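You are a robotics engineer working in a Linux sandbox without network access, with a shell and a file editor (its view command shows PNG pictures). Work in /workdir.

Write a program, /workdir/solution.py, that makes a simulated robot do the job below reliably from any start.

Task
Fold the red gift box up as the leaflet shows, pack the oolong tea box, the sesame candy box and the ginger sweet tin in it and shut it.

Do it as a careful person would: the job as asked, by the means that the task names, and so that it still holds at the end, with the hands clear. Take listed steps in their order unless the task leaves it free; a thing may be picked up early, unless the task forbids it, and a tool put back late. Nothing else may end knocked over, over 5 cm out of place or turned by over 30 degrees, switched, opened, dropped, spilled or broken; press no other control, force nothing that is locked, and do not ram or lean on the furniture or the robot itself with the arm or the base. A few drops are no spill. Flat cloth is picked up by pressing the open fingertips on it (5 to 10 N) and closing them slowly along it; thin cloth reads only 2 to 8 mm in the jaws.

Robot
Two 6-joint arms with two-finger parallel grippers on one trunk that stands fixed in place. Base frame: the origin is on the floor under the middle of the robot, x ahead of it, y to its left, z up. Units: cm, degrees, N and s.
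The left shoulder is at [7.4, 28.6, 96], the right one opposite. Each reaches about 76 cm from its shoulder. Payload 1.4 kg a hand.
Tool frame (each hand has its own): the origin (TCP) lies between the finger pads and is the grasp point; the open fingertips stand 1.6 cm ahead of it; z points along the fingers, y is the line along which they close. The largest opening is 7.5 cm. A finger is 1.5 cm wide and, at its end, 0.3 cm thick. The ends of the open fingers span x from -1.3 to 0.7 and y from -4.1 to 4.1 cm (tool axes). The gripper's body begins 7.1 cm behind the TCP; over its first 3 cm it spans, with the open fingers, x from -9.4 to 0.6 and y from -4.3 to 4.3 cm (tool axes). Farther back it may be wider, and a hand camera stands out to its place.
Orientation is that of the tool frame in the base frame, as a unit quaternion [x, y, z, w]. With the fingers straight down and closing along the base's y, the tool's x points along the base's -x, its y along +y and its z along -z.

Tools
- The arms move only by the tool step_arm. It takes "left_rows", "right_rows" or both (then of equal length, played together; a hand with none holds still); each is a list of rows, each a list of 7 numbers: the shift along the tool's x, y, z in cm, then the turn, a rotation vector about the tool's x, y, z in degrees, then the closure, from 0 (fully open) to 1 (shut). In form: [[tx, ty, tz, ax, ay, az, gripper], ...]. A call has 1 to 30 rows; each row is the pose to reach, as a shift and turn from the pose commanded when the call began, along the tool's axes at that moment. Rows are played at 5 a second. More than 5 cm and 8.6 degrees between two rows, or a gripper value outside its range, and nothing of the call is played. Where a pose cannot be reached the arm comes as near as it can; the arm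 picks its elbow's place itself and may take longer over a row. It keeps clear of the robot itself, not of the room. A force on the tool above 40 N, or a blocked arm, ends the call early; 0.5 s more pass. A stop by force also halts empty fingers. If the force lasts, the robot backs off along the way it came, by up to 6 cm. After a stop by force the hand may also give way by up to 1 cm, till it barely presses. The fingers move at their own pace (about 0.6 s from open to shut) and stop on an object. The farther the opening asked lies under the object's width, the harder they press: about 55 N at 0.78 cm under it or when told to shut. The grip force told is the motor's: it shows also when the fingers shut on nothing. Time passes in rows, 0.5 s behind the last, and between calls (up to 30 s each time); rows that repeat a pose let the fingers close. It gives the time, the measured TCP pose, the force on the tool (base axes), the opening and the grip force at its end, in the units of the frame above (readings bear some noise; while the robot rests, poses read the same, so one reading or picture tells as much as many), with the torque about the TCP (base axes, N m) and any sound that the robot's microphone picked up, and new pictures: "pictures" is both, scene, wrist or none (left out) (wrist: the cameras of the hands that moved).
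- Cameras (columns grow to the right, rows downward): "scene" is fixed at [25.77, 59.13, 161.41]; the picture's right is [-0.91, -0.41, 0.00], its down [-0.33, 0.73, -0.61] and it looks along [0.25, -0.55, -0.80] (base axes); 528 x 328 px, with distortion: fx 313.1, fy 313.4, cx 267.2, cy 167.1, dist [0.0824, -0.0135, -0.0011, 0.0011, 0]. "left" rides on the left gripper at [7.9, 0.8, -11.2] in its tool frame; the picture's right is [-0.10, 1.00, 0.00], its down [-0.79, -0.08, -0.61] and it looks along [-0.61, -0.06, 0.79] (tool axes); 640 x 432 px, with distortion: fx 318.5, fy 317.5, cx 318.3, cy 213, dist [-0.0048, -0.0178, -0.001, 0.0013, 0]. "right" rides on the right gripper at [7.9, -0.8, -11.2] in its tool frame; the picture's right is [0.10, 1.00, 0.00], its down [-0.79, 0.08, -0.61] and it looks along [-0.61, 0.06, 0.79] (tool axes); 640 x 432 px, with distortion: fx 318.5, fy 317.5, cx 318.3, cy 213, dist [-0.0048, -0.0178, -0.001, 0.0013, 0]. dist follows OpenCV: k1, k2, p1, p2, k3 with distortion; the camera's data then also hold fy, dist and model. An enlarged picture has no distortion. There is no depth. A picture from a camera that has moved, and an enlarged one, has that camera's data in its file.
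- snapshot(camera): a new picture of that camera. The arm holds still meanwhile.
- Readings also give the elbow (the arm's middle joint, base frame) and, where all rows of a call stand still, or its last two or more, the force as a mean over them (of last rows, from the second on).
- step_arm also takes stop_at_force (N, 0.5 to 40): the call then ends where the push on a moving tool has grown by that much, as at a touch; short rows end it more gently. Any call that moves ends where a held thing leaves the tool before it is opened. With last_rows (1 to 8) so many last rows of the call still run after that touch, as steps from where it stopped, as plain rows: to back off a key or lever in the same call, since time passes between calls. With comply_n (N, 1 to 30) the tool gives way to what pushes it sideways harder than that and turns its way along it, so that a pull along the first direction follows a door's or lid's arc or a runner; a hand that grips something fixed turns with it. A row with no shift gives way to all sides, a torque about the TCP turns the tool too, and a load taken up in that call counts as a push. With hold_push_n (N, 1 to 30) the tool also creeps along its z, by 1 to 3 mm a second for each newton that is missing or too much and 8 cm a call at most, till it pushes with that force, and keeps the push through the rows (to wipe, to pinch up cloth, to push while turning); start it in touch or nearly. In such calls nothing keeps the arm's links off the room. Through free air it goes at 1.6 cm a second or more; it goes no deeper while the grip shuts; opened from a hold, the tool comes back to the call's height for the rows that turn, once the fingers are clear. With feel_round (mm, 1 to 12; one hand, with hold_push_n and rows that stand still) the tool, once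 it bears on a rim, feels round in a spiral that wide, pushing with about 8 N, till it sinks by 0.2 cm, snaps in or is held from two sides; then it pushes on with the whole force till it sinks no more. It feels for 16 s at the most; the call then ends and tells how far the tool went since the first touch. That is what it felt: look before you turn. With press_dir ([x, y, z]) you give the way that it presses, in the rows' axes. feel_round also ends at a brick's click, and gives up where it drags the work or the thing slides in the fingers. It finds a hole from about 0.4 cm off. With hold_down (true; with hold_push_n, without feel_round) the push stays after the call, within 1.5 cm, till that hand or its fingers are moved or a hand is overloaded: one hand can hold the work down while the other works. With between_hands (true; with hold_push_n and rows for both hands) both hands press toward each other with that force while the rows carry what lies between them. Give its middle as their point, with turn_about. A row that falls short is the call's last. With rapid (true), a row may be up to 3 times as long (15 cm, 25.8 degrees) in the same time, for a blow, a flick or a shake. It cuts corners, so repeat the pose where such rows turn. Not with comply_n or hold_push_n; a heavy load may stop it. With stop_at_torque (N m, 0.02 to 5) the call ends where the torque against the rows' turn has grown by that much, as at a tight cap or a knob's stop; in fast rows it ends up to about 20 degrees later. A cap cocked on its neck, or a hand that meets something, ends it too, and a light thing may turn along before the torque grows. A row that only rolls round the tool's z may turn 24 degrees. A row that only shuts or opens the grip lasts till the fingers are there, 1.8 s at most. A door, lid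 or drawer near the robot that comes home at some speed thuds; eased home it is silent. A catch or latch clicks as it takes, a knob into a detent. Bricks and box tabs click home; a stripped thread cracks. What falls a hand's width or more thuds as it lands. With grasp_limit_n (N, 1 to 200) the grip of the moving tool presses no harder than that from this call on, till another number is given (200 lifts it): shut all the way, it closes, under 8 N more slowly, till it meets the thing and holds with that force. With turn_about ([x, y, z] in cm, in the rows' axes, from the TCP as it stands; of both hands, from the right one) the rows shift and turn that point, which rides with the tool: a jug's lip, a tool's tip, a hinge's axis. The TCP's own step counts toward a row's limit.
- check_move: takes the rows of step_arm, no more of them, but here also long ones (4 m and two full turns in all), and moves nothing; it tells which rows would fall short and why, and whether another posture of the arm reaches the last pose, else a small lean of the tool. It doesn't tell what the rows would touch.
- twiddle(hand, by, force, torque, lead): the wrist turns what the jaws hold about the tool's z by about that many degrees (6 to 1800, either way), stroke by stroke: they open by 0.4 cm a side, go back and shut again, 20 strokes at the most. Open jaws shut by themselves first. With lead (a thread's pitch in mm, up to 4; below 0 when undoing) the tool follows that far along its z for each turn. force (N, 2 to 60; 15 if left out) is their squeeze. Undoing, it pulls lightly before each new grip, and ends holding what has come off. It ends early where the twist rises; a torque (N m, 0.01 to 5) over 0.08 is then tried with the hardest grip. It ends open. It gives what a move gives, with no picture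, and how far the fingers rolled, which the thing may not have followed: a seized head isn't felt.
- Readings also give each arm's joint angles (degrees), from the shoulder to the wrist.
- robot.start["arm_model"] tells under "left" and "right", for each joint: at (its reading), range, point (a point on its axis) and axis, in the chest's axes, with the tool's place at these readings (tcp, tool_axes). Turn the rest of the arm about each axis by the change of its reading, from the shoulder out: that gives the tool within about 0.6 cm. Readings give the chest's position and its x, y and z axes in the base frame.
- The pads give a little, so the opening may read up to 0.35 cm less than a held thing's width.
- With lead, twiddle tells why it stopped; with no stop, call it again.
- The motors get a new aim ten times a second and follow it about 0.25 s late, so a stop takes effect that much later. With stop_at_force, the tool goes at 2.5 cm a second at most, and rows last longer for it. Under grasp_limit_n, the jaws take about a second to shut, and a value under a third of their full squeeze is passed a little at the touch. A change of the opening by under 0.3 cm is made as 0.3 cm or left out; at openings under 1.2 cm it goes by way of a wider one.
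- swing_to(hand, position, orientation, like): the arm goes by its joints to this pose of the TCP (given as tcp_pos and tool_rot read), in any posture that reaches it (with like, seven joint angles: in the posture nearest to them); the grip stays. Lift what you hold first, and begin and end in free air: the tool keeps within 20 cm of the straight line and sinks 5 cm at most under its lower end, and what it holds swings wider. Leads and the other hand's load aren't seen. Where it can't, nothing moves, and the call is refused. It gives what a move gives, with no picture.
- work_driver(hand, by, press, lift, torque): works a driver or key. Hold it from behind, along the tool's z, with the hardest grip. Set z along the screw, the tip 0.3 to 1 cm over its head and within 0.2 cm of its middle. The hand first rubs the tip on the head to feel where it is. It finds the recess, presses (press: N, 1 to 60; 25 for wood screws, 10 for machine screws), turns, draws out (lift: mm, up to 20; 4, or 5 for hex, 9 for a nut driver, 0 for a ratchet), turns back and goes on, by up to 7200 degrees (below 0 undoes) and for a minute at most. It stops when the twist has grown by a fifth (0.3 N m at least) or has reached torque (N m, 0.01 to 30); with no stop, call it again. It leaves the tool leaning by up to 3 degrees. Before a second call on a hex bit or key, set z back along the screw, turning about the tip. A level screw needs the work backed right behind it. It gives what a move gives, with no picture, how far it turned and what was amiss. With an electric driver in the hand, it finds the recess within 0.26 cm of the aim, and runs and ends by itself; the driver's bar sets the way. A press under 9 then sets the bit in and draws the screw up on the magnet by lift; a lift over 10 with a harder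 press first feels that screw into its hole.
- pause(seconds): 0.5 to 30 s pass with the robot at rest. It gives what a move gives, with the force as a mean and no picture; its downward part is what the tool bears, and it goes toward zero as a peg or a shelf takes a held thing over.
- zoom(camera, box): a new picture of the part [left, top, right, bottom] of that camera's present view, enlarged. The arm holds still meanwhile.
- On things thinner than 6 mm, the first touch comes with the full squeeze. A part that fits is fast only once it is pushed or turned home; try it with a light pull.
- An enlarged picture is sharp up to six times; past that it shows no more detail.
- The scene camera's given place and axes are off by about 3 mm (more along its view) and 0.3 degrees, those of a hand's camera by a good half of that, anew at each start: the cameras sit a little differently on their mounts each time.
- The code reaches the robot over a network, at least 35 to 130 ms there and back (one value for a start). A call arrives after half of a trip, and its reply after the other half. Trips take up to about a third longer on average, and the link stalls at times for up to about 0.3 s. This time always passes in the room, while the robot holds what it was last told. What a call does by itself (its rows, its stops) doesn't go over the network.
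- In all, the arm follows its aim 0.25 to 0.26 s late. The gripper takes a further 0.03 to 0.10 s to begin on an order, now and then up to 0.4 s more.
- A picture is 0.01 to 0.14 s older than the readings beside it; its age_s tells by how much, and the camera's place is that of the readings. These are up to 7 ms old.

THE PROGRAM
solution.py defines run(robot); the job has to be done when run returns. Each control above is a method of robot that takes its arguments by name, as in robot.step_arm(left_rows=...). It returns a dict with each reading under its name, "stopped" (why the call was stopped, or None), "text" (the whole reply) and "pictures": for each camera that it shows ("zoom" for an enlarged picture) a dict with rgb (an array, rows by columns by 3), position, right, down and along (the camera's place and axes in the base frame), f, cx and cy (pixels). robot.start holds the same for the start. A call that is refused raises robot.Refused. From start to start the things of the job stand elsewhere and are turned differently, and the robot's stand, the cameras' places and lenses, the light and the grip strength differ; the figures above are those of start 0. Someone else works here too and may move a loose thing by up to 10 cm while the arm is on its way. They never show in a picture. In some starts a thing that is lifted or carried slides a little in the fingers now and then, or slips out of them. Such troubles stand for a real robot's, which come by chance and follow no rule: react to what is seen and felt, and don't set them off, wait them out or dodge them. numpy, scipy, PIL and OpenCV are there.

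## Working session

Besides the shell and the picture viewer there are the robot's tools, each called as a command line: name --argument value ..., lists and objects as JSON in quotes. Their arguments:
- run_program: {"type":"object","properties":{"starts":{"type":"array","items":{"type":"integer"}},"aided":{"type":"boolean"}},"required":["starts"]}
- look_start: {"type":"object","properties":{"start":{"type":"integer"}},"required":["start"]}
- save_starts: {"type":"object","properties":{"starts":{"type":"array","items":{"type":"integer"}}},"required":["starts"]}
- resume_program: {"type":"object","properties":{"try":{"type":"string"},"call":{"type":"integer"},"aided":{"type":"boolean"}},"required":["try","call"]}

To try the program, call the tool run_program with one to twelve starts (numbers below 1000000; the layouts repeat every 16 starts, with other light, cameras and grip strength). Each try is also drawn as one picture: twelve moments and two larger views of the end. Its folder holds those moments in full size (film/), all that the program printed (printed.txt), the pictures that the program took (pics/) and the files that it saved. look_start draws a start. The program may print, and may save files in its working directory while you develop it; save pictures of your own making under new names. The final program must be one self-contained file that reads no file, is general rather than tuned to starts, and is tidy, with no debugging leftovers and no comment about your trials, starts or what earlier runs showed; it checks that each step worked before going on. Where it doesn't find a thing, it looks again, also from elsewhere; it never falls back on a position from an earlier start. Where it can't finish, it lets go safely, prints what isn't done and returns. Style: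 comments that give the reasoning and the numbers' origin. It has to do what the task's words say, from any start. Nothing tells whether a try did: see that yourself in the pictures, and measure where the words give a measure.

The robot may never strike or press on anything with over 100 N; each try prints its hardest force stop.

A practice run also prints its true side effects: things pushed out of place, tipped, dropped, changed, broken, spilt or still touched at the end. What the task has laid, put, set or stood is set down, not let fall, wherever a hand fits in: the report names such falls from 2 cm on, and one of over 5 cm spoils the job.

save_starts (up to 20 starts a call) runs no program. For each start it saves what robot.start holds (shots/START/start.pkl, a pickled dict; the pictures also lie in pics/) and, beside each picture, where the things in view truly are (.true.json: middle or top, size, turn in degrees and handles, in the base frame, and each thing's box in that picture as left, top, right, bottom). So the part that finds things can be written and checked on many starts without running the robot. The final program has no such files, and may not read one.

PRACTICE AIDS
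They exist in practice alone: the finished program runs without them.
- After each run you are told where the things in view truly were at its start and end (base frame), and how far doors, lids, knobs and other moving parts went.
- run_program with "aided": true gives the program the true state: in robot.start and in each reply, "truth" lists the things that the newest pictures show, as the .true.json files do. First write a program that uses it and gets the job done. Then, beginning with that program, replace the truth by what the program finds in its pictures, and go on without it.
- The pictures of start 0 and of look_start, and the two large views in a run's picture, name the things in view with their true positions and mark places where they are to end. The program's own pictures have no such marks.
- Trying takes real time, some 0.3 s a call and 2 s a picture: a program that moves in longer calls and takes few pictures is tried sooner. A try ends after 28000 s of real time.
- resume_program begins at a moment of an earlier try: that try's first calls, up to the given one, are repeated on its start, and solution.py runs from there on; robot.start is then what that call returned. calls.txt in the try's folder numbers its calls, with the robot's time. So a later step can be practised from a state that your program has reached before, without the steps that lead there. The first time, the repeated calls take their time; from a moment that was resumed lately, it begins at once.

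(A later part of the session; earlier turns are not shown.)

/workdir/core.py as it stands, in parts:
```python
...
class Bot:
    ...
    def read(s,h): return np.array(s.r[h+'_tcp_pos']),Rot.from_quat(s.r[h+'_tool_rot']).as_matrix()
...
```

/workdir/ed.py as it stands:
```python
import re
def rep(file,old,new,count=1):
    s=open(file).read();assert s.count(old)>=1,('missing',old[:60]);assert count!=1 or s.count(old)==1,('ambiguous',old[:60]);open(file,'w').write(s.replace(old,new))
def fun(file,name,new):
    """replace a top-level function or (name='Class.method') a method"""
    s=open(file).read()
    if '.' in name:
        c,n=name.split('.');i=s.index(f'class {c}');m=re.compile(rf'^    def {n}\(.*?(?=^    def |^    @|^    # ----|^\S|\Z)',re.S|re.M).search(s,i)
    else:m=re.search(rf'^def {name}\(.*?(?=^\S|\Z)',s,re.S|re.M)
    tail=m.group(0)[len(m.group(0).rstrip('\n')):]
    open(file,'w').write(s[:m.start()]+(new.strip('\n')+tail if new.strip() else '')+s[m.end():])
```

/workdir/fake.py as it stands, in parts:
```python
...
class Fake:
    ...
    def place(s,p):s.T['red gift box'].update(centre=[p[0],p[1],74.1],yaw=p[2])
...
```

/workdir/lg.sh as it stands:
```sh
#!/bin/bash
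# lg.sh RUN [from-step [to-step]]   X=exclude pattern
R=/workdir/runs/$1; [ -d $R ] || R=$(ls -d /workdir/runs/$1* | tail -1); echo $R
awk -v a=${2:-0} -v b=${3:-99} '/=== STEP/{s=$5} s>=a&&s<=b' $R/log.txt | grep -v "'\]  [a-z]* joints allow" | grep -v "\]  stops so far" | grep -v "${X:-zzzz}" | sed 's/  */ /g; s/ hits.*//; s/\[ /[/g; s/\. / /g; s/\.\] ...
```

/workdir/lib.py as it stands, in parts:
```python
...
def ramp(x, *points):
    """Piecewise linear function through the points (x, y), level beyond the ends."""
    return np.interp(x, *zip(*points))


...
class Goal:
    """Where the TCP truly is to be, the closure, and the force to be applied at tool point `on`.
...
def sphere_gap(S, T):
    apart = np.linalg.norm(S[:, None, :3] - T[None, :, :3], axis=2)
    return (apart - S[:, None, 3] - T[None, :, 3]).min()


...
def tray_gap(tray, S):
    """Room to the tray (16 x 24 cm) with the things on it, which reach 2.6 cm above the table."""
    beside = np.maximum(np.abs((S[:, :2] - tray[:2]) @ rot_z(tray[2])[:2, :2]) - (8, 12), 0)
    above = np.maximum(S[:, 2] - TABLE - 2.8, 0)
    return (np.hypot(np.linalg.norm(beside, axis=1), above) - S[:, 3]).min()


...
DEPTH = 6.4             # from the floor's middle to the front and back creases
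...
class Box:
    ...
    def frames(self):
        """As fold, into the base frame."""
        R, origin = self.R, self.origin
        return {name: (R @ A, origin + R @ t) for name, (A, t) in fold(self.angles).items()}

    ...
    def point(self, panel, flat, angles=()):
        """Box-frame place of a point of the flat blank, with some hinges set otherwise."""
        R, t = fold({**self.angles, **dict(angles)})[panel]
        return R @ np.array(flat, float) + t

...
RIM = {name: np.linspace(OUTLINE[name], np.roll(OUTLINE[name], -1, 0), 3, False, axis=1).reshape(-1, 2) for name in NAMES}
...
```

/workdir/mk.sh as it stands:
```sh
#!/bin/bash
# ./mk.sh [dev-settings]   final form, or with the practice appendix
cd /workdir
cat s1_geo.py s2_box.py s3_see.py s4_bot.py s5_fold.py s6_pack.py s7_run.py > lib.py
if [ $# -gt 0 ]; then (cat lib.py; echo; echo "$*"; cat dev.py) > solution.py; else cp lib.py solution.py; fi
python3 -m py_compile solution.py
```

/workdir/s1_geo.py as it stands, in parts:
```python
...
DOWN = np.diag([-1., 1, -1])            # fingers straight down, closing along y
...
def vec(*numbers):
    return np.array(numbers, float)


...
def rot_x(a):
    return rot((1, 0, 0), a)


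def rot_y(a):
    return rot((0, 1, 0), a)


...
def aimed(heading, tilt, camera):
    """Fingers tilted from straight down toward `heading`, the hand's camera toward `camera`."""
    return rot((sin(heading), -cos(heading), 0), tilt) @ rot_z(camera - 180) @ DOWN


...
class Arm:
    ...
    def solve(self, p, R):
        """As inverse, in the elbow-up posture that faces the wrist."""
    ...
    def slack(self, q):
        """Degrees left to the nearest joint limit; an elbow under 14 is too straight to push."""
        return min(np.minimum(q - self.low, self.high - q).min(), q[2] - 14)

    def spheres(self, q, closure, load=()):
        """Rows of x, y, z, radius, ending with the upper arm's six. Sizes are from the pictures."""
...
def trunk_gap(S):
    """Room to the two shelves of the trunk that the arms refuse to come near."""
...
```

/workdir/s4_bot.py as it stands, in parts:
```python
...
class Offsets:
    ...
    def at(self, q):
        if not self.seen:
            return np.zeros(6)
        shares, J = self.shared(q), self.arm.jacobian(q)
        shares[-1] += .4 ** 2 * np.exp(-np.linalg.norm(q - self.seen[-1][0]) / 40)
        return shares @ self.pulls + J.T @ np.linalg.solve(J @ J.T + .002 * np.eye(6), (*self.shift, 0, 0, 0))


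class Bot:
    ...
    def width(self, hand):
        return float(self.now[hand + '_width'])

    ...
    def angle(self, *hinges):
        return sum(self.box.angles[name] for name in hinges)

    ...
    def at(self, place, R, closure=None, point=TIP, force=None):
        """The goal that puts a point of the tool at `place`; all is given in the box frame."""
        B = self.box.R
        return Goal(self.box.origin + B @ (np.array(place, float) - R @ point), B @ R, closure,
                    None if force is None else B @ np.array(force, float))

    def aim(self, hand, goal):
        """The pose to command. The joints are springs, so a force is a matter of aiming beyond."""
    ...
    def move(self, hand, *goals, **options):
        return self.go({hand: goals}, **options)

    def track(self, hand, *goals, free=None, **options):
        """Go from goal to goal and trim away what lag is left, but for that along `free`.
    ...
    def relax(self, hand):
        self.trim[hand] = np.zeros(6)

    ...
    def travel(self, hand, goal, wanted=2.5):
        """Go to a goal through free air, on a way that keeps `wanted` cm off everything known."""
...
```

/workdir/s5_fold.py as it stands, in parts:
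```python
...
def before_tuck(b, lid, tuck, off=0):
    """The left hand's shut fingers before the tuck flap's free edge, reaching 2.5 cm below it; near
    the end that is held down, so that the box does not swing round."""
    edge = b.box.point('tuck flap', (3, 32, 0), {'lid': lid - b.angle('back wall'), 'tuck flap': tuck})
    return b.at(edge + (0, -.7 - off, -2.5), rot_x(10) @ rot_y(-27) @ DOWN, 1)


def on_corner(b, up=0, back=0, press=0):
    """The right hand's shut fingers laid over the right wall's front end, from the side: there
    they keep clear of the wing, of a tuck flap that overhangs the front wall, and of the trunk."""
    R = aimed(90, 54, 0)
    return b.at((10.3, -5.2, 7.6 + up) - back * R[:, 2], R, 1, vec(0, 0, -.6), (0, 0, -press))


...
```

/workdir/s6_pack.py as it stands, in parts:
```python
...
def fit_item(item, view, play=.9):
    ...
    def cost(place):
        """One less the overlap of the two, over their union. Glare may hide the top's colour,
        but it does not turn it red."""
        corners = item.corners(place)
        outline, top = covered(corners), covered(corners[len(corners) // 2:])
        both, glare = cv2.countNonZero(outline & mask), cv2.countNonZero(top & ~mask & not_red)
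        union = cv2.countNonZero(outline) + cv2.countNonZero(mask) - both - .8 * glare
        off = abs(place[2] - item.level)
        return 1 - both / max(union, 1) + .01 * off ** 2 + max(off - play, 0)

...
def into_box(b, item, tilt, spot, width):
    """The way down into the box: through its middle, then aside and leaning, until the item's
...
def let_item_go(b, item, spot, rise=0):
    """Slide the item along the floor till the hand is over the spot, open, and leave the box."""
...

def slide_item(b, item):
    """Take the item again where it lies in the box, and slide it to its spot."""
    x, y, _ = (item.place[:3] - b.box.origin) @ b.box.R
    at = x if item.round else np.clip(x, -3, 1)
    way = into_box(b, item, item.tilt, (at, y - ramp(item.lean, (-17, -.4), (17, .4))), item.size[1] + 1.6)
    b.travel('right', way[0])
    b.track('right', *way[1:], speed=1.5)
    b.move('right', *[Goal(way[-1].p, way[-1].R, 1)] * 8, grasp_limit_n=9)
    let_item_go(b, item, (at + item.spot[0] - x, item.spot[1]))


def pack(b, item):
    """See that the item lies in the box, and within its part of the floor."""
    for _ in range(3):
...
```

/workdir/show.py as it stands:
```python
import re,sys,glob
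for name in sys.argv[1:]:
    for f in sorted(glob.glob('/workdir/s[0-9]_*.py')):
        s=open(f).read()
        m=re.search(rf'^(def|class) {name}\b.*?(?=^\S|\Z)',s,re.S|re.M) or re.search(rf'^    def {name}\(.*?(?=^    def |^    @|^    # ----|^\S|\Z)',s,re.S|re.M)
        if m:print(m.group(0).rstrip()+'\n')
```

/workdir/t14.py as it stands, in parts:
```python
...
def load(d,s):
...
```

```bash
cd /workdir && python3 - <<'E'
import pickle,glob
import lib
for d in sorted(glob.glob('runs/095_*')):
    o=[]
    for s in (0,1,2,3,4,5,6,7,8,9,12,13,14,15):
        try:t=pickle.load(open(f'{d}/step{s}.pkl','rb'))[5]
        except Exception as e:continue
        k=[k for k in t if 'tray' in k]
        if k:
            c=t[k[0]];v=(*c['centre'][:2],c['yaw'])
            if not o or max(abs(a-b) for a,b in zip(v,o[-1][1]))>.5:o.append((s,v))
    print(d[-3:],o)
E
N=400 W=160 X="zzzz" ./lg.sh 095_start161 15 15 | grep -E "see|!|place" | tail -12
```

```text
146 [(0, (42.8, -26.3, -164.0))]
153 [(0, (39.8, -17.7, 48.0)), (12, (40.0, -17.8, 49.0))]
154 [(0, (33.1, -26.5, 5.0)), (12, (33.6, -27.0, 4.0))]
155 [(0, (56.1, -29.0, 87.0))]
156 [(1, (62.3, -24.0, 14.0))]
157 [(0, (42.7, -16.0, -95.0))]
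158 [(0, (34.4, -26.6, -78.0))]
159 [(0, (46.9, -19.7, 30.0))]
160 [(0, (48.2, -30.6, 125.0))]
161 [(0, (46.8, -16.1, 18.0))]
163 [(0, (49.0, -11.2, 102.0))]
168 [(1, (39.2, -17.7, 104.0))]
1271  ! open_lid:2332 ['r'] right hand out of reach, approached as far as the arm can: row 1 (row 1: the arm would meet the robot's body; short by 4.3 cm and 2.
1272  ! open_lid:2333 ['r'] right hand out of reach, approached as far as the arm can: row 1 (row 1: the arm would meet the robot's body; short by 1.2 cm and 1.
1273  ! open_lid:2333 ['r'] right hand out of reach, approached as far as the arm can: row 1 (row 1: the arm would meet the robot's body; short by 2.2 cm and 2.
1274  ! open_lid:2333 ['r'] right hand out of reach, approached as far as the arm can: row 1 (row 1: the arm would meet the robot's body; short by 3.0 cm and 3.
1275  ! open_lid:2333 ['r'] right hand out of reach, approached as far as the arm can: row 1 (row 1: the arm would meet the robot's body; short by 4.1 cm and 4.
1276  ! open_lid:2333 ['r'] right hand out of reach, approached as far as the arm can: row 1 (row 1: the arm would meet the robot's body; short by 4.6 cm and 5.
1277  ! open_lid:2333 ['r'] right hand out of reach, approached as far as the arm can: row 1 (row 1: the arm would meet the robot's body; short by 2.7 cm and 3.
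1278  ! open_lid:2333 ['r'] right hand out of reach, approached as far as the arm can: row 1 (row 1: the arm would meet the robot's body; short by 3.3 cm and 3.
1279  ! open_lid:2333 ['r'] right hand out of reach, approached as far as the arm can: row 1 (row 1: the arm would meet the robot's body; short by 3.8 cm and 4.
1280  ! open_lid:2333 ['r'] right hand out of reach, approached as far as the arm can: row 1 (row 1: the arm would meet the robot's body; short by 4.2 cm and 4.
1281  ! open_lid:2333 ['r'] right hand out of reach, approached as far as the arm can: row 1 (row 1: the arm would meet the robot's body; short by 4.7 cm and 5.
1282  ! open_lid:2333 ['r'] right hand out of reach, approached as far as the arm can: row 1 (row 1: the arm would meet the robot's body; short by 3.6 cm and 4.
```

```bash
cd /workdir && sed -n '/def spheres/,/^    def /p' s1_geo.py s4_bot.py | head -40; python3 show.py trunk_gap; grep -n "def arm_gap\|def gap\|other" s4_bot.py | head; cat > t37.py <<'E'
from t14 import *
b=load('runs/095_start157',15);A=b.arm
def S(h,g):
    q,m=A[h].solve(g.p,g.R);return A[h].spheres(q,1),q,m
def gap(a,c):return (np.linalg.norm(a[:,None,:3]-c[:,:3],axis=2)-a[:,3:]-c[:,3]).min()
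def left(x,lid,tuck,off,ry=-27):
    e=b.box.point('tuck flap',(x,32,0),{'lid':lid-b.angle('back wall'),'tuck flap':tuck})
    return b.at(e+(0,-.7-off,-2.5),rot_x(10)@rot_y(ry)@DOWN,1)
res=[]
b.box.place=vec(40,11,-91)
L={x:[S('left',left(x,*a))[0] for a in((118,68,3.5),(118,68,0),(100,62,0),(125,60,3.5))] for x in(3,0,-2,-4)}
for pt in ((10.3,-5.2,7.6),(8,-DEPTH,7.6),(6.5,-DEPTH,7.6)):
 for heading in (90,110,128,145,165):
  for tilt in (45,54,62):
   for side in (-90,-45,0):
    R=aimed(heading,tilt,heading+side);row=[];cg=9
    for x in (37,43,40):
        b.box.place=vec(x,11,-91);g=b.at(pt,R,1,vec(0,0,-.6));s,q,m=S('right',g);row+=[min(trunk_gap(s),A['right'].slack(q)/5-2*m)]
    for lid,tuck in((10,60),(30,68),(35,75),(45,55)):
        b.box.angles.update({'lid':lid,'tuck flap':tuck});fr=b.box.frames()
        P=np.vstack([RIM[n]@fr[n][0][:,:2].T+fr[n][1] for n in('lid','tuck flap','right lid wing')])
        P=np.vstack([P+(np.roll(P,1,0)-P)*t*(np.linalg.norm(np.roll(P,1,0)-P,axis=1)<14)[:,None] for t in np.linspace(0,1,12)])
        cg=min(cg,(np.linalg.norm(s[:,None,:3]-P,axis=2)-s[:,3:]).min())
    G=np.array([min(gap(s,l) for l in L[x]) for x in L])
    if (min(row)>0 and G[1]>0 and cg>0) or (heading,tilt,side) in((90,54,-90),(128,62,-90)):print(pt[0],heading,tilt,side,np.array(row),'card %.1f'%cg,'low %.1f'%((s[:,2]-s[:,3]).min()-74),'gap',G,q)
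E
python3 t37.py
```

```text
    def spheres(self, q, closure, load=()):
        """Rows of x, y, z, radius, ending with the upper arm's six. Sizes are from the pictures."""
        p, R, points, axes = self.chain(q)
        half = JAWS / 2 * (1 - closure)
        a_finger = [(.1, .2, 1.2, .45), (-.2, .4, 0, .8), (0, .7, -1.8, 1), (-2, .5, -1.8, 1),
                    (0, 1.1, -4, 1.2), (-2.5, 1, -4, 1.2), (-5.3, 1, -4.2, 1.2),
                    (-8.2, 1, -4.9, 1.1), (-8.2, 1, -7, 1.1), (0, 1, -6, 1.1)]
        hand = [(x, k * (half + y), z, r) for k in (1, -1) for x, y, z, r in a_finger]
        hand += [(x, y, -6.8, 1.5) for x in (-8, -4.2, -.3) for y in (-2.8, 0, 2.8)]    # palm
        hand += [(-4.4, 0, z, 3) for z in (-10, -13, -16, -18.5)]                       # motors
        hand += [(x, -END[self.hand] * x / 10, -12.4, r)                                # camera
                 for x, r in ((8, 1.8), (5, .7), (3, .7), (1, .7))]
        hand = np.array(hand + list(load))
        wrist = p + R @ self.WRIST
        out = axes[4] * np.sign((points[4] - wrist) @ axes[4])
        up = np.cross(axes[3], points[3] - points[2])
        up *= np.sign(up[2]) / np.linalg.norm(up)
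        links = [[*wrist + out * k, 3.1] for k in (5.5, 7.8)]
        links += [[*points[3] + axes[3] * k, 3.2] for k in (-1.5, 1.5)]
        links += [[*points[2] + (points[3] - points[2]) * t + 4 * (1 - t) * up, 3.3]
                  for t in np.linspace(0, .85, 7)]
        links += [[*points[1] + (points[2] - points[1]) * t, 3.5] for t in np.linspace(.3, 1, 6)]
        return np.r_[np.c_[hand[:, :3] @ R.T + p, hand[:, 3]], links]


def sphere_gap(S, T):
    apart = np.linalg.norm(S[:, None, :3] - T[None, :, :3], axis=2)
    return (apart - S[:, None, 3] - T[None, :, 3]).min()


def trunk_gap(S):
    """Room to the two shelves of the trunk that the arms refuse to come near."""
    x, y, z, r = S[:-6].T
    gaps = []
    for front, bottom, top, half in ((20.1, 86.8, 88.7, 45.5), (24.6, 82.8, 85.3, 48.4)):
        apart = [np.maximum(x - front, 0), np.maximum(top - z, z - bottom), np.maximum(abs(y) - half, 0)]
        gaps.append((np.linalg.norm(apart, axis=0) - r).min())
    return min(gaps)


def trunk_gap(S):
    """Room to the two shelves of the trunk that the arms refuse to come near."""
    x, y, z, r = S[:-6].T
    gaps = []
    for front, bottom, top, half in ((20.1, 86.8, 88.7, 45.5), (24.6, 82.8, 85.3, 48.4)):
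        apart = [np.maximum(x - front, 0), np.maximum(top - z, z - bottom), np.maximum(abs(y) - half, 0)]
        gaps.append((np.linalg.norm(apart, axis=0) - r).min())
    return min(gaps)

9:    that the latest picture counts where it was taken and all the others further off.
162:            for h in END.keys() - rows.keys():      # the stop has ended the other hand's push
205:    def room(self, hand, q, closure, frames, other):
208:        gaps = [panel_gap(frames, S), sphere_gap(S, other) - .5, trunk_gap(S) + 1.5,
229:        other = np.vstack([self.arm[mate].spheres(q, self.closure[mate]) for q in (self.joints(mate), commanded)])
234:            return self.room(hand, q + offset, closure, frames, other)
10.3 90 54 -90 [-0.4  3.2  1.4] card -0.3 low 5.9 gap [-4.1 -2.3 -2.1 -1.7] [ 66.1  39.  113.5  -0.8 138.2 -35.8]
10.3 128 62 -90 [-1.7  0.9 -0.7] card 0.7 low 6.1 gap [1.8 4.4 6.2 8.1] [ 60.4  35.9 144.7 -60.5 110.5 -78.5]
10.3 165 54 -90 [0.7 1.2 0.7] card 0.8 low 5.9 gap [ 6.7  9.6 10.8 12.3] [  43.2   27.4  146.1  -43.3   65.5 -109.3]
10.3 165 62 -90 [0.2 1.8 0.4] card 1.0 low 6.1 gap [ 7.9 10.4 11.7 13.2] [  41.9   34.1  149.5  -61.5   62.  -106.4]
8 90 54 -90 [-0.9  2.5  1. ] card 0.2 low 5.9 gap [-1.6 -2.7 -1.5 -1.5] [ 68.9  41.8 107.5   5.4 139.4 -31.9]
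8 128 62 -90 [-1.7  0.4 -1. ] card 1.6 low 6.1 gap [0.5 2.8 4.5 6.3] [ 64.3  36.8 140.9 -56.8 113.9 -76.4]
8 165 54 -90 [0.5 1.8 0.7] card 1.2 low 5.9 gap [ 4.2  7.2  9.2 10.7] [  48.    28.5  144.3  -43.8   69.2 -106. ]
8 165 62 -90 [0.1 1.7 0.2] card 1.2 low 6.1 gap [ 6.2  8.8 10.3 11.6] [  47.    34.9  147.8  -61.8   66.3 -103.5]
6.5 90 54 -90 [-0.9  2.6  1. ] card 0.2 low 5.9 gap [-1.4 -2.4 -2.4 -1.5] [ 69.6  44.  102.8   8.6 139.7 -30.9]
6.5 128 62 -90 [-1.7  0.4 -1. ] card 1.2 low 6.1 gap [-0.3  1.5  3.2  5. ] [ 65.4  37.8 137.4 -54.1 114.9 -75.7]
6.5 165 54 -90 [0.5 1.8 0.7] card 0.3 low 5.9 gap [2.6 5.6 7.6 9.6] [  49.9   29.7  141.5  -42.8   70.7 -104.8]
6.5 165 62 -90 [0.2 1.7 0.2] card 1.2 low 6.1 gap [ 4.6  7.5  9.2 10.6] [  48.9   35.7  145.1  -60.4   68.  -102.4]
```

```bash
cd /workdir && grep -n "^DEPTH\|^LENGTH\|^HEIGHT\|^TIP\|^WIDTH\|^HALF" s*.py; sed -n '/    def at(/,/^    def /p' s4_bot.py; python3 - <<'E'
s=open('t37.py').read()
s=s.replace("((10.3,-5.2,7.6),(8,-DEPTH,7.6),(6.5,-DEPTH,7.6))","((10.8,-5.2,7.6),)").replace("(90,110,128,145,165)","(150,160,170,180)").replace("(45,54,62)","(54,62)").replace("(-90,-45,0)","(-110,-90,-70)")
s=s.replace("row+=[min(trunk_gap(s),A['right'].slack(q)/5-2*m)]","row+=[trunk_gap(s),A['right'].slack(q)-10*m]").replace("(37,43,40)","(36,43,40)").replace("min(row)>0 and G[1]>0 and cg>0","1")
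exec(s)
print(A['right'].low,A['right'].high)
E
```

```text
s1_geo.py:23:TIP = np.array([0, 0, 1.6])             # end of the fingers in the tool frame
s2_box.py:4:HALF_CARD = .15         # the card is 3 mm thick
s2_box.py:5:DEPTH = 6.4             # from the floor's middle to the front and back creases
solution.py:23:TIP = np.array([0, 0, 1.6])             # end of the fingers in the tool frame
solution.py:257:HALF_CARD = .15         # the card is 3 mm thick
solution.py:258:DEPTH = 6.4             # from the floor's middle to the front and back creases
    def at(self, q):
        if not self.seen:
            return np.zeros(6)
        shares, J = self.shared(q), self.arm.jacobian(q)
        shares[-1] += .4 ** 2 * np.exp(-np.linalg.norm(q - self.seen[-1][0]) / 40)
        return shares @ self.pulls + J.T @ np.linalg.solve(J @ J.T + .002 * np.eye(6), (*self.shift, 0, 0, 0))


class Bot:
    """The robot, and what is known about the things in front of it."""

    def __init__(self, robot):
    def at(self, place, R, closure=None, point=TIP, force=None):
        """The goal that puts a point of the tool at `place`; all is given in the box frame."""
        B = self.box.R
        return Goal(self.box.origin + B @ (np.array(place, float) - R @ point), B @ R, closure,
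                    None if force is None else B @ np.array(force, float))

    def aim(self, hand, goal):
10.8 150 54 -110 [-0.  23.4  2.6 34.4  1.  29.3] card 1.0 low 5.9 gap [3.9 6.6 7.9 9.3] [ 49.5  25.3 145.7 -44.6  82.3 -75.6]
10.8 150 54 -90 [-0.4 21.2  2.1 19.9  0.7 22.5] card 1.0 low 5.9 gap [ 4.7  7.7  9.7 11. ] [ 49.7  27.7 147.9 -49.3  82.5 -95.5]
10.8 150 54 -70 [-1.3  6.1  2.1 -2.4  0.3  2. ] card 1.2 low 5.4 gap [ 5.8  8.7 10.7 12.7] [  48.9   30.6  149.7  -53.9   81.8 -116. ]
10.8 150 62 -110 [-0.4 19.   2.  29.   0.3 24.9] card 0.9 low 6.1 gap [ 4.9  7.4  8.7 10.2] [ 49.   31.2 150.1 -62.9  81.2 -74.7]
10.8 150 62 -90 [-1.3 14.6  2.1 21.2  0.2 20. ] card 1.0 low 6.1 gap [ 6.3  9.  10.5 11.9] [ 49.3  35.  151.4 -68.   81.4 -94.6]
10.8 150 62 -70 [-1.8  6.4  1.4  0.8 -0.4  3. ] card 1.1 low 4.3 gap [ 7.5 10.5 12.4 14.4] [  48.5   39.1  152.2  -72.8   80.7 -115. ]
10.8 160 54 -110 [-0.  22.8  2.7 30.8  1.  29.5] card 1.0 low 5.9 gap [ 5.   7.4  8.7 10.2] [ 45.1  24.8 145.5 -41.8  70.8 -84.6]
10.8 160 54 -90 [ 0.5 17.3  2.4 10.5  0.7 13.2] card 1.1 low 5.9 gap [ 6.5  9.4 10.7 12.1] [  44.8   27.2  147.7  -46.4   70.7 -104.8]
10.8 160 54 -70 [ -0.2 -12.2   2.4 -36.7   0.4 -27. ] card 1.6 low 5.5 gap [ 7.6 10.6 12.6 14.3] [  43.6   30.1  149.3  -50.6   69.7 -118. ]
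10.8 160 62 -110 [ 0.1 18.5  2.1 30.6  0.3 25.1] card 0.9 low 6.1 gap [ 6.   8.2  9.6 11.1] [ 43.9  30.6 149.8 -60.   68.  -82.4]
10.8 160 62 -90 [-0.5 15.9  2.4 13.3  0.3 15.5] card 1.1 low 6.1 gap [ 7.7 10.3 11.6 13. ] [  43.8   34.3  151.1  -65.    67.9 -102.5]
10.8 160 62 -70 [ -1.1  -5.6   2.2 -26.3   0.5 -18.1] card 1.4 low 4.5 gap [ 9.4 12.  13.6 15.3] [  42.7   38.3  151.7  -69.3   66.9 -118. ]
10.8 170 54 -110 [-0.  24.1  3.  20.3  1.1 23.2] card 1.1 low 5.9 gap [ 6.1  8.1  9.5 11.1] [ 40.8  24.7 143.4 -35.4  60.  -94.8]
10.8 170 54 -90 [ 0.6  7.   3.  -1.   0.9  2.6] card 1.2 low 5.9 gap [ 7.9 10.3 11.7 13.2] [  40.1   26.9  145.5  -39.4   59.5 -115.4]
10.8 170 54 -70 [  0.1 -49.9   2.7 -75.6   0.2 -65.4] card 2.4 low 4.8 gap [ 9.  11.9 13.3 14.8] [  38.9   29.6  147.   -43.1   58.6 -118. ]
10.8 170 62 -110 [ 0.1 20.1  2.6 24.   0.4 26.6] card 1.0 low 6.1 gap [ 7.1  9.1 10.6 12.2] [ 39.1  30.  147.5 -52.8  55.5 -91.4]
10.8 170 62 -90 [ 0.2 10.   3.   3.6  0.5  6.2] card 1.1 low 6.1 gap [ 9.  11.2 12.6 14.2] [  38.6   33.3  148.9  -57.3   55.1 -111.8]
10.8 170 62 -70 [ -1.1 -38.5   3.  -61.3   0.6 -52.2] card 2.0 low 4.9 gap [10.4 12.6 14.2 15.9] [  37.4   37.1  149.4  -61.1   54.1 -118. ]
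10.8 180 54 -110 [ 0.3 15.8  3.6  7.7  1.4 11. ] card 1.2 low 5.9 gap [ 7.   9.  10.5 12.1] [  37.    25.2  139.3  -24.8   50.4 -107. ]
10.8 180 54 -90 [  0.6 -18.1   3.  -46.8   0.8 -35.4] card 1.8 low 5.3 gap [ 8.8 10.8 12.3 13.9] [  36.    27.1  141.3  -28.1   49.8 -118. ]
10.8 180 54 -70 [   0.   -93.4    3.2 -121.6    0.7 -110.3] card 3.2 low 4.0 gap [10.  12.2 13.6 15.2] [  35.    29.3  143.1  -31.5   49.2 -118. ]
10.8 180 62 -110 [ 0.2 19.5  3.3 11.9  0.8 15. ] card 1.1 low 6.1 gap [ 7.9 10.  11.5 13.2] [  34.9   29.6  143.2  -40.6   44.3 -103. ]
10.8 180 62 -90 [  0.3  -4.2   3.7 -31.5   0.9 -20.5] card 1.6 low 5.7 gap [ 9.7 11.9 13.4 15. ] [  34.1   32.5  144.5  -44.2   43.7 -118. ]
10.8 180 62 -70 [  -0.7  -79.     3.4 -105.9    1.   -95. ] card 2.9 low 4.3 gap [11.1 13.3 14.8 16.3] [  33.2   35.7  145.4  -47.8   43.1 -118. ]
[-148.  -88.    2.  -88.    2. -118.] [173. 118. 175.  88. 178. 118.]
```

```bash
cd /workdir && python3 - <<'E'
from ed import *
fun('s5_fold.py','on_corner','''def on_corner(b, up=0, back=0, press=0):
    """The right hand's shut fingers laid across the right wall's front end, from the side: there they
    keep clear of the wing, of a tuck flap that overhangs the front wall, and of the other arm."""
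    R = aimed(160, 58, 60)
    return b.at((10.4, -5.2, 7.6 + up) - back * R[:, 2], R, 1, vec(0, 0, -.6), (0, 0, -press))
''')
rep('s6_pack.py','- both - .8 * glare','- both - (.8 if play else 1) * glare')
fun('s6_pack.py','slide_item','''def slide_item(b, item):
    """Take the item again where it lies in the box, and slide it to its spot."""
    x, y, _ = (item.place[:3] - b.box.origin) @ b.box.R
    at = (x if item.round else np.clip(x, -3, 1)), y - ramp(item.lean, (-17, -.4), (17, .4))
    way = into_box(b, item, item.tilt, at, item.size[1] + 1.6)
    b.travel('right', way[0])
    b.track('right', *way[1:], speed=1.5)
    b.move('right', *[Goal(way[-1].p, way[-1].R, 1)] * 8, grasp_limit_n=9)
    if abs(b.width('right') - item.size[1]) < .7:
        return let_item_go(b, item, (at[0] + item.spot[0] - x, item.spot[1]))
    b.relax('right')        # a finger has missed its side; opening wide down here would crush the things
    b.move('right', *into_box(b, item, item.tilt, at, b.width('right') + .6)[-2::-1], speed=1.5)
''')
E
./mk.sh && python3 - <<'E'
from t14 import *
for d in sorted(glob.glob('runs/095_start*')):
  b=load(d,15);A=b.arm;b.box.place=vec(40.5,11,-91);b.box.angles.update({'lid':28,'tuck flap':68})
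  def S(h,g):
    q,m=A[h].solve(*b.aim(h,g));q0=A[h].solve(g.p,g.R)[0];return A[h].spheres(q0,1),q,m
  o=[]
  for g in (on_corner(b,1,6),on_corner(b)):
    s,q,m=S('right',g);o+=[trunk_gap(s),tray_gap(b.tray,s),A['right'].slack(q),m,min(sphere_gap(s,S('left',before_tuck(b,118,68,off))[0]) for off in(0,3.5))]
  print(d[-3:],np.array(o))
E
sed -n '/    def travel(/,/^    def /p;/    def room(/,/^    def /p' s4_bot.py
```

```text
146 [ 1.9 10.1 11.9  0.   7.5  0.2  8.9 21.5  0.   6.4]
153 [ 1.9  8.1 17.3  0.   7.5  0.2  5.1 22.4  0.   6.4]
154 [ 1.9  9.3 18.   0.   7.5  0.2  8.9 21.4  0.   6.4]
155 [ 1.9 15.  16.1  0.   7.5  0.2 12.2 20.1  0.   6.4]
156 [ 1.9 19.2 15.   0.   7.5  0.2 15.5 25.5  0.   6.4]
157 [ 1.9  8.2 21.   0.   7.5  0.2  4.5 24.5  0.   6.4]
158 [ 1.9 12.2 18.9  0.   7.5  0.2 10.1 21.9  0.   6.4]
159 [ 1.9 10.6 18.5  0.   7.5  0.2  8.8 25.7  0.   6.4]
160 [ 1.9 17.3 16.9  0.   7.5  0.2 16.3 25.1  0.   6.4]
161 [ 1.9  8.5 17.7  0.   7.5  0.2  5.7 25.6  0.   6.4]
163 [ 1.9  8.9 17.3  0.   7.5  0.2  5.8 24.1  0.   6.4]
168 [ 1.9  8.6 20.5  0.   7.5  0.2  6.9 23.8  0.   6.4]
    def room(self, hand, q, closure, frames, other):
        """The least gap between an arm at joint angles q and everything else."""
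        S = self.arm[hand].spheres(q, closure, self.load[hand])
        gaps = [panel_gap(frames, S), sphere_gap(S, other) - .5, trunk_gap(S) + 1.5,
                (S[:, 2] - S[:, 3]).min() - TABLE - .3, q[2] / 6 - 1.5]
        return min(gaps if self.tray is None else gaps + [tray_gap(self.tray, S), furniture_gap(self.edge, S)])

    def ends(self, hand, goal):
    def travel(self, hand, goal, wanted=2.5):
        """Go to a goal through free air, on a way that keeps `wanted` cm off everything known."""
        arm, mate = self.arm[hand], OTHER[hand]
        closure = self.closure[hand] if goal.closure is None else goal.closure
        frames = self.box.frames() if self.box else {}
        commanded = self.arm[mate].inverse(*self.command[mate], self.joints(mate))[0]
        other = np.vstack([self.arm[mate].spheres(q, self.closure[mate]) for q in (self.joints(mate), commanded)])
        start, end = self.ends(hand, goal)
        offset = (self.offsets[hand].at(start) + self.offsets[hand].at(end)) / 2

        def room(q):
        def room(q):
            return self.room(hand, q + offset, closure, frames, other)
            return self.room(hand, q + offset, closure, frames, other)


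        def shortfall(vias, give_up):
        def shortfall(vias, give_up):
            # Close to a tight start or end no more room can be asked than there is.
            # Close to a tight start or end no more room can be asked than there is.
            postures, worst = sweep([start, *vias, end]), 0
            postures, worst = sweep([start, *vias, end]), 0
            for q in postures[::5] + postures:
            for q in postures[::5] + postures:
                need = min([wanted] + [gap - .3 + .2 * np.linalg.norm(arm.pose(q)[0] - p) for p, gap in tight])
                need = min([wanted] + [gap - .3 + .2 * np.linalg.norm(arm.pose(q)[0] - p) for p, gap in tight])
                worst = max(worst, need - room(q))
                worst = max(worst, need - room(q))
                if worst > give_up:
                if worst > give_up:
                    break
                    break
            return worst
            return worst


        def raised(q, up, back, near=0):
        def raised(q, up, back, near=0):
            """An arm that is stretched out can only rise by coming `near` cm nearer to its shoulder."""
            """An arm that is stretched out can only rise by coming `near` cm nearer to its shoulder."""
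            p, R = arm.pose(q)
            p, R = arm.pose(q)
            inward = (arm.points[0] - p) * (1, 1, 0)
            inward = (arm.points[0] - p) * (1, 1, 0)
            p = p + (0, 0, up) - back * R[:, 2] + ramp(q[2], (65, near), (100, 0)) * inward / np.linalg.norm(inward)
            p = p + (0, 0, up) - back * R[:, 2] + ramp(q[2], (65, near), (100, 0)) * inward / np.linalg.norm(inward)
            return np.clip(arm.inverse(p, R, q, 8)[0], arm.low + 5, arm.high - 5)
            return np.clip(arm.inverse(p, R, q, 8)[0], arm.low + 5, arm.high - 5)


        tight = [(arm.pose(q)[0], room(q)) for q in (start, end)]
        tight = [(arm.pose(q)[0], room(q)) for q in (start, end)]
        detours = (5, 0), (0, 5), (12, 0), (8, 6), (5, 3, 8), (10, 3, 13), (16, 3, 16), (22, 0), (32, 0)
        detours = (5, 0), (0, 5), (12, 0), (8, 6), (5, 3, 8), (10, 3, 13), (16, 3, 16), (22, 0), (32, 0)
        plain = [[]] + [[raised(q, *how) for q in (start, end)] for how in detours]
        plain = [[]] + [[raised(q, *how) for q in (start, end)] for how in detours]
        dice, least, best = np.random.default_rng(0), 99, []
        dice, least, best = np.random.default_rng(0), 99, []
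        for i in range(250):
        for i in range(250):
            if i < len(plain):
            if i < len(plain):
                vias = plain[i]
                vias = plain[i]
            else:
            else:
                vias = [np.clip(q + dice.normal(size=6) * dice.choice([4, 10, 20]), arm.low + 5, arm.high - 5)
                vias = [np.clip(q + dice.normal(size=6) * dice.choice([4, 10, 20]), arm.low + 5, arm.high - 5)
                        for q in (best if i % 2 and best else plain[1 + i // 2 % len(detours)])]
                        for q in (best if i % 2 and best else plain[1 + i // 2 % len(detours)])]
            lack = shortfall(vias, least)
            lack = shortfall(vias, least)
            if lack < least:
            if lack < least:
                least, best = lack, vias
                least, best = lack, vias
            if least <= 0:
            if least <= 0:
                break
                break
        self.move(hand, *self.route(hand, [start, *best, end], goal.closure))
        self.move(hand, *self.route(hand, [start, *best, end], goal.closure))
        self.goal[hand] = goal
        self.goal[hand] = goal


    def park(self, *hands):
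    def park(self, *hands):
```

```bash
cd /workdir && python3 dry.py 0 2>&1 | tail -3; cp solution.py old/solution_096_plain.py; ./mk.sh "MODE='vision';FILM=0;WATCH='tuck|lid';FAIL=1" && tail -3 solution.py
```

```text
0 calls 530 pics 146 t 1163 cpu 16 drags 1 [45. 13.  0.] [ 42.5  22.  -89. ] [ 42.8  12.  -89. ] [  41.   12. -122.] [ 42.5  12.  -91. ] [ 42.5  12.  -91. ] [ 40.  11. -91.] [(125, 20, -10, 20), (125, 25, 0, 25), (210, 15, 0, 15)]
    drag:1329lr trunk-0.2; __init__:1359l trunk-0.2; __init__:1360l trunk-0.2; carry:1393l trunk-0.1; press_lid:2296l trunk-0.2
        except Bumped:
            b.move('left',*[Goal(*b.pose('left'),0)]*3);b.back_off('left',10);return False
        finally:del b.see
```

run_program --starts '[169,170,171,172,173,174,175,176,177,178,179,180]' --aided true

```text
start 169: the program ran to its end; ended at 1723 s after 1117 calls; force stops 0; side effects: none; picture: runs/096_start169/film.png
truly, at the start (base frame, cm): red gift box middle [43.3, 26.1, 74.1], turned -74.0 degrees; oolong tea box middle [45.5, -22.7, 75.5], turned 48.0 degrees; red gift box inside top [43.7, 26.2, 74.3], turned -74.0 degrees; sesame candy box middle [39.8, -17.7, 75.3], turned 48.0 degrees; ginger sweet tin middle [34.0, -12.5, 75.3], turned 48.0 degrees; gift tray middle [39.8, -17.7, 74.7], turned 48.0 degrees; red gift box right front ear middle [37.5, 11.1, 74.1], turned to -0.0 degrees (shut 90.0, open 0.0); red gift box front wall middle [33.9, 23.5, 74.1], turned to 0.0 degrees (shut 90.0, open 0.0); red gift box right inner wall middle [49.0, 5.7, 74.1], turned to 0.0 degrees (shut 90.0, open 0.0); red gift box right wall top middle [48.0, 9.3, 74.1], turned to 0.0 degrees (shut 90.0, open 0.0); red gift box right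 outer wall middle [47.0, 12.9, 74.1], turned to 0.0 degrees (shut 90.0, open 0.0); red gift box left front ear middle [30.5, 35.9, 74.1], turned to -0.0 degrees (shut 90.0, open 0.0); red gift box left outer wall middle [39.6, 39.3, 74.1], turned to 0.0 degrees (shut 90.0, open 0.0); red gift box back wall middle [52.7, 28.8, 74.1], turned to -0.0 degrees (shut 90.0, open 0.0); red gift box left wall top middle [38.6, 42.9, 74.1], turned to 0.0 degrees (shut 90.0, open 0.0); red gift box right back ear middle [56.1, 16.3, 74.1], turned to 0.0 degrees (shut 90.0, open 0.0)
truly, at the end (base frame, cm): red gift box middle [40.4, 11.3, 74.1], turned -91.0 degrees; red gift box left wall top middle [40.5, 21.3, 81.0], turned to 78.6 degrees (shut 90.0, open 0.0); gift tray middle [39.9, -17.7, 74.7], turned 48.0 degrees; red gift box left outer wall middle [40.5, 21.7, 77.6], turned to 89.7 degrees (shut 90.0, open 0.0); red gift box left inner wall middle [40.5, 21.0, 77.7], turned to 100.7 degrees (shut 90.0, open 0.0); red gift box left lid wing middle [40.6, 20.5, 78.2], turned to 90.8 degrees (shut 90.0, open 0.0); red gift box lid middle [40.5, 11.3, 80.7], turned to 91.5 degrees (shut 90.0, open 0.0); red gift box front wall middle [34.0, 11.4, 77.5], turned to 89.4 degrees (shut 90.0, open 0.0); red gift box tuck flap middle [34.3, 11.4, 77.4], turned to 88.1 degrees (shut 90.0, open 0.0); red gift box right wall top middle [40.3, 1.3, 81.0], turned to 89.3 degrees (shut 90.0, open 0.0); red gift box back wall middle [46.7, 11.3, 77.6], turned to 90.6 degrees (shut 90.0, open 0.0); red gift box right outer wall middle [40.3, 1.0, 77.6], turned to 89.6 degrees (shut 90.0, open 0.0); red gift box right inner wall middle [40.3, 1.7, 77.6], turned to 90.1 degrees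 (shut 90.0, open 0.0); red gift box right lid wing middle [40.4, 2.1, 78.2], turned to 89.1 degrees (shut 90.0, open 0.0)
truly, parts that move: red gift box right front ear turns from 90 (shut) to 0 (open) degrees: -0 at the start, -23.3 to 154.7 on the way, 89.6 at the end; red gift box front wall turns from 90 (shut) to 0 (open) degrees: 0 at the start, -0.1 to 144.8 on the way, 89.4 at the end; red gift box right inner wall turns from 90 (shut) to 0 (open) degrees: 0 at the start, 0 to 111.3 on the way, 90.1 at the end; red gift box right wall top turns from 90 (shut) to 0 (open) degrees: 0 at the start, -0.1 to 92.5 on the way, 89.3 at the end; red gift box right outer wall turns from 90 (shut) to 0 (open) degrees: 0 at the start, -3.5 to 90.5 on the way, 89.6 at the end; red gift box left front ear turns from 90 (shut) to 0 (open) degrees: -0 at the start, -23.3 to 147.2 on the way, 89.6 at the end; red gift box left outer wall turns from 90 (shut) to 0 (open) degrees: 0 at the start, 0 to 90.5 on the way, 89.7 at the end; red gift box back wall turns from 90 (shut) to 0 (open) degrees: -0 at the start, -0 to 160.6 on the way, 90.6 at the end
The box is folded, packed and shut.

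start 170: the program ran to its end; ended at 1576 s after 987 calls; force stops 0; side effects: none; picture: runs/096_start170/film.png
truly, at the start (base frame, cm): red gift box middle [39.3, 20.8, 74.1], turned -57.0 degrees; oolong tea box middle [33.8, -34.1, 75.5], turned 5.0 degrees; red gift box inside top [39.7, 21.0, 74.3], turned -57.0 degrees; sesame candy box middle [33.2, -26.5, 75.3], turned 5.0 degrees; ginger sweet tin middle [32.5, -18.7, 75.3], turned 5.0 degrees; red gift box front wall middle [31.2, 15.5, 74.1], turned to 0.0 degrees (shut 90.0, open 0.0); red gift box right front ear middle [38.3, 4.7, 74.1], turned to -0.0 degrees (shut 90.0, open 0.0); gift tray middle [33.2, -26.5, 74.7], turned 5.0 degrees; red gift box left front ear middle [24.2, 26.3, 74.1], turned to -0.0 degrees (shut 90.0, open 0.0); red gift box right outer wall middle [46.8, 9.3, 74.1], turned to 0.0 degrees (shut 90.0, open 0.0); red gift box right wall top middle [48.9, 6.2, 74.1], turned to 0.0 degrees (shut 90.0, open 0.0); red gift box left outer wall middle [31.8, 32.3, 74.1], turned to 0.0 degrees (shut 90.0, open 0.0); red gift box back wall middle [47.6, 26.2, 74.1], turned to -0.0 degrees (shut 90.0, open 0.0); red gift box right inner wall middle [50.9, 3.1, 74.1], turned to 0.0 degrees (shut 90.0, open 0.0); red gift box left wall top middle [29.8, 35.5, 74.1], turned to 0.0 degrees (shut 90.0, open 0.0); red gift box right back ear middle [54.5, 15.3, 74.1], turned to 0.0 degrees (shut 90.0, open 0.0)
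truly, at the end (base frame, cm): red gift box middle [39.9, 10.7, 74.1], turned -92.0 degrees; gift tray middle [33.3, -26.7, 74.7], turned 4.0 degrees; red gift box left wall top middle [40.2, 20.7, 81.0], turned to 85.8 degrees (shut 90.0, open 0.0); red gift box left front ear middle [36.6, 20.8, 77.5], turned to 89.6 degrees (shut 90.0, open 0.0); red gift box left outer wall middle [40.2, 21.1, 77.6], turned to 89.6 degrees (shut 90.0, open 0.0); red gift box left lid wing middle [40.2, 19.9, 78.2], turned to 89.8 degrees (shut 90.0, open 0.0); red gift box left inner wall middle [40.2, 20.4, 77.7], turned to 93.6 degrees (shut 90.0, open 0.0); red gift box lid middle [40.0, 10.7, 80.7], turned to 91.5 degrees (shut 90.0, open 0.0); red gift box front wall middle [33.5, 10.9, 77.5], turned to 89.4 degrees (shut 90.0, open 0.0); red gift box tuck flap middle [33.8, 10.9, 77.4], turned to 88.1 degrees (shut 90.0, open 0.0); red gift box right wall top middle [39.6, 0.7, 81.0], turned to 84.1 degrees (shut 90.0, open 0.0); red gift box back wall middle [46.3, 10.5, 77.6], turned to 90.6 degrees (shut 90.0, open 0.0); red gift box right outer wall middle [39.6, 0.4, 77.6], turned to 89.6 degrees (shut 90.0, open 0.0); red gift box right inner wall middle [39.6, 1.1, 77.7], turned to 95.2 degrees (shut 90.0, open 0.0); red gift box right lid wing middle [39.7, 1.6, 78.2], turned to 91.2 degrees (shut 90.0, open 0.0)
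truly, parts that move: red gift box front wall turns from 90 (shut) to 0 (open) degrees: 0 at the start, 0 to 144.4 on the way, 89.4 at the end; red gift box right front ear turns from 90 (shut) to 0 (open) degrees: -0 at the start, -22.1 to 158.8 on the way, 89.6 at the end; red gift box left front ear turns from 90 (shut) to 0 (open) degrees: -0 at the start, -22.1 to 149.2 on the way, 89.6 at the end; red gift box right outer wall turns from 90 (shut) to 0 (open) degrees: 0 at the start, 0 to 90.5 on the way, 89.6 at the end; red gift box right wall top turns from 90 (shut) to 0 (open) degrees: 0 at the start, -0.1 to 86.1 on the way, 84.1 at the end; red gift box left outer wall turns from 90 (shut) to 0 (open) degrees: 0 at the start, 0 to 90.5 on the way, 89.6 at the end; red gift box back wall turns from 90 (shut) to 0 (open) degrees: -0 at the start, -0 to 156.4 on the way, 90.6 at the end; red gift box right inner wall turns from 90 (shut) to 0 (open) degrees: 0 at the start, 0 to 135.9 on the way, 95.2 at the end
The box is folded, packed and shut.

start 171: the program ran to its end; ended at 1656 s after 1082 calls; force stops 0; side effects: none; picture: runs/096_start171/film.png
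truly, at the start (base frame, cm): red gift box middle [44.5, 5.3, 74.1], turned -53.0 degrees; oolong tea box middle [63.7, -29.4, 75.5], turned 87.0 degrees; red gift box inside top [44.8, 5.5, 74.3], turned -53.0 degrees; sesame candy box middle [56.1, -29.0, 75.3], turned 87.0 degrees; ginger sweet tin middle [48.3, -28.6, 75.3], turned 87.0 degrees; red gift box left front ear middle [29.0, 9.9, 74.1], turned to -0.0 degrees (shut 90.0, open 0.0); red gift box front wall middle [36.6, -0.5, 74.1], turned to 0.0 degrees (shut 90.0, open 0.0); red gift box left outer wall middle [36.3, 16.3, 74.1], turned to 0.0 degrees (shut 90.0, open 0.0); red gift box left wall top middle [34.1, 19.3, 74.1], turned to 0.0 degrees (shut 90.0, open 0.0); red gift box left inner wall middle [31.9, 22.3, 74.1], turned to 0.0 degrees (shut 90.0, open 0.0); red gift box right front ear middle [44.4, -10.8, 74.1], turned to -0.0 degrees (shut 90.0, open 0.0); red gift box left back ear middle [44.6, 21.4, 74.1], turned to 0.0 degrees (shut 90.0, open 0.0); red gift box back wall middle [52.4, 11.1, 74.1], turned to -0.0 degrees (shut 90.0, open 0.0); red gift box right outer wall middle [52.7, -5.8, 74.1], turned to 0.0 degrees (shut 90.0, open 0.0); red gift box right wall top middle [54.9, -8.8, 74.1], turned to 0.0 degrees (shut 90.0, open 0.0); red gift box right back ear middle [59.9, 0.7, 74.1], turned to 0.0 degrees (shut 90.0, open 0.0)
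truly, at the end (base frame, cm): red gift box middle [41.0, 11.2, 74.1], turned -91.0 degrees; red gift box left wall top middle [41.2, 21.2, 81.0], turned to 89.4 degrees (shut 90.0, open 0.0); red gift box left outer wall middle [41.2, 21.5, 77.6], turned to 89.6 degrees (shut 90.0, open 0.0); red gift box left lid wing middle [41.3, 20.3, 78.2], turned to 90.7 degrees (shut 90.0, open 0.0); red gift box lid middle [41.1, 11.2, 80.7], turned to 91.5 degrees (shut 90.0, open 0.0); gift tray middle [56.1, -29.0, 74.7], turned 87.0 degrees; red gift box front wall middle [34.6, 11.3, 77.5], turned to 89.4 degrees (shut 90.0, open 0.0); red gift box tuck flap middle [34.9, 11.3, 77.4], turned to 88.1 degrees (shut 90.0, open 0.0); red gift box right wall top middle [40.8, 1.1, 81.0], turned to 89.3 degrees (shut 90.0, open 0.0); red gift box back wall middle [47.4, 11.0, 77.6], turned to 90.6 degrees (shut 90.0, open 0.0); red gift box right outer wall middle [40.8, 0.8, 77.6], turned to 89.6 degrees (shut 90.0, open 0.0); red gift box right inner wall middle [40.8, 1.5, 77.6], turned to 90.1 degrees (shut 90.0, open 0.0); red gift box right lid wing middle [40.9, 1.9, 78.2], turned to 89.1 degrees (shut 90.0, open 0.0)
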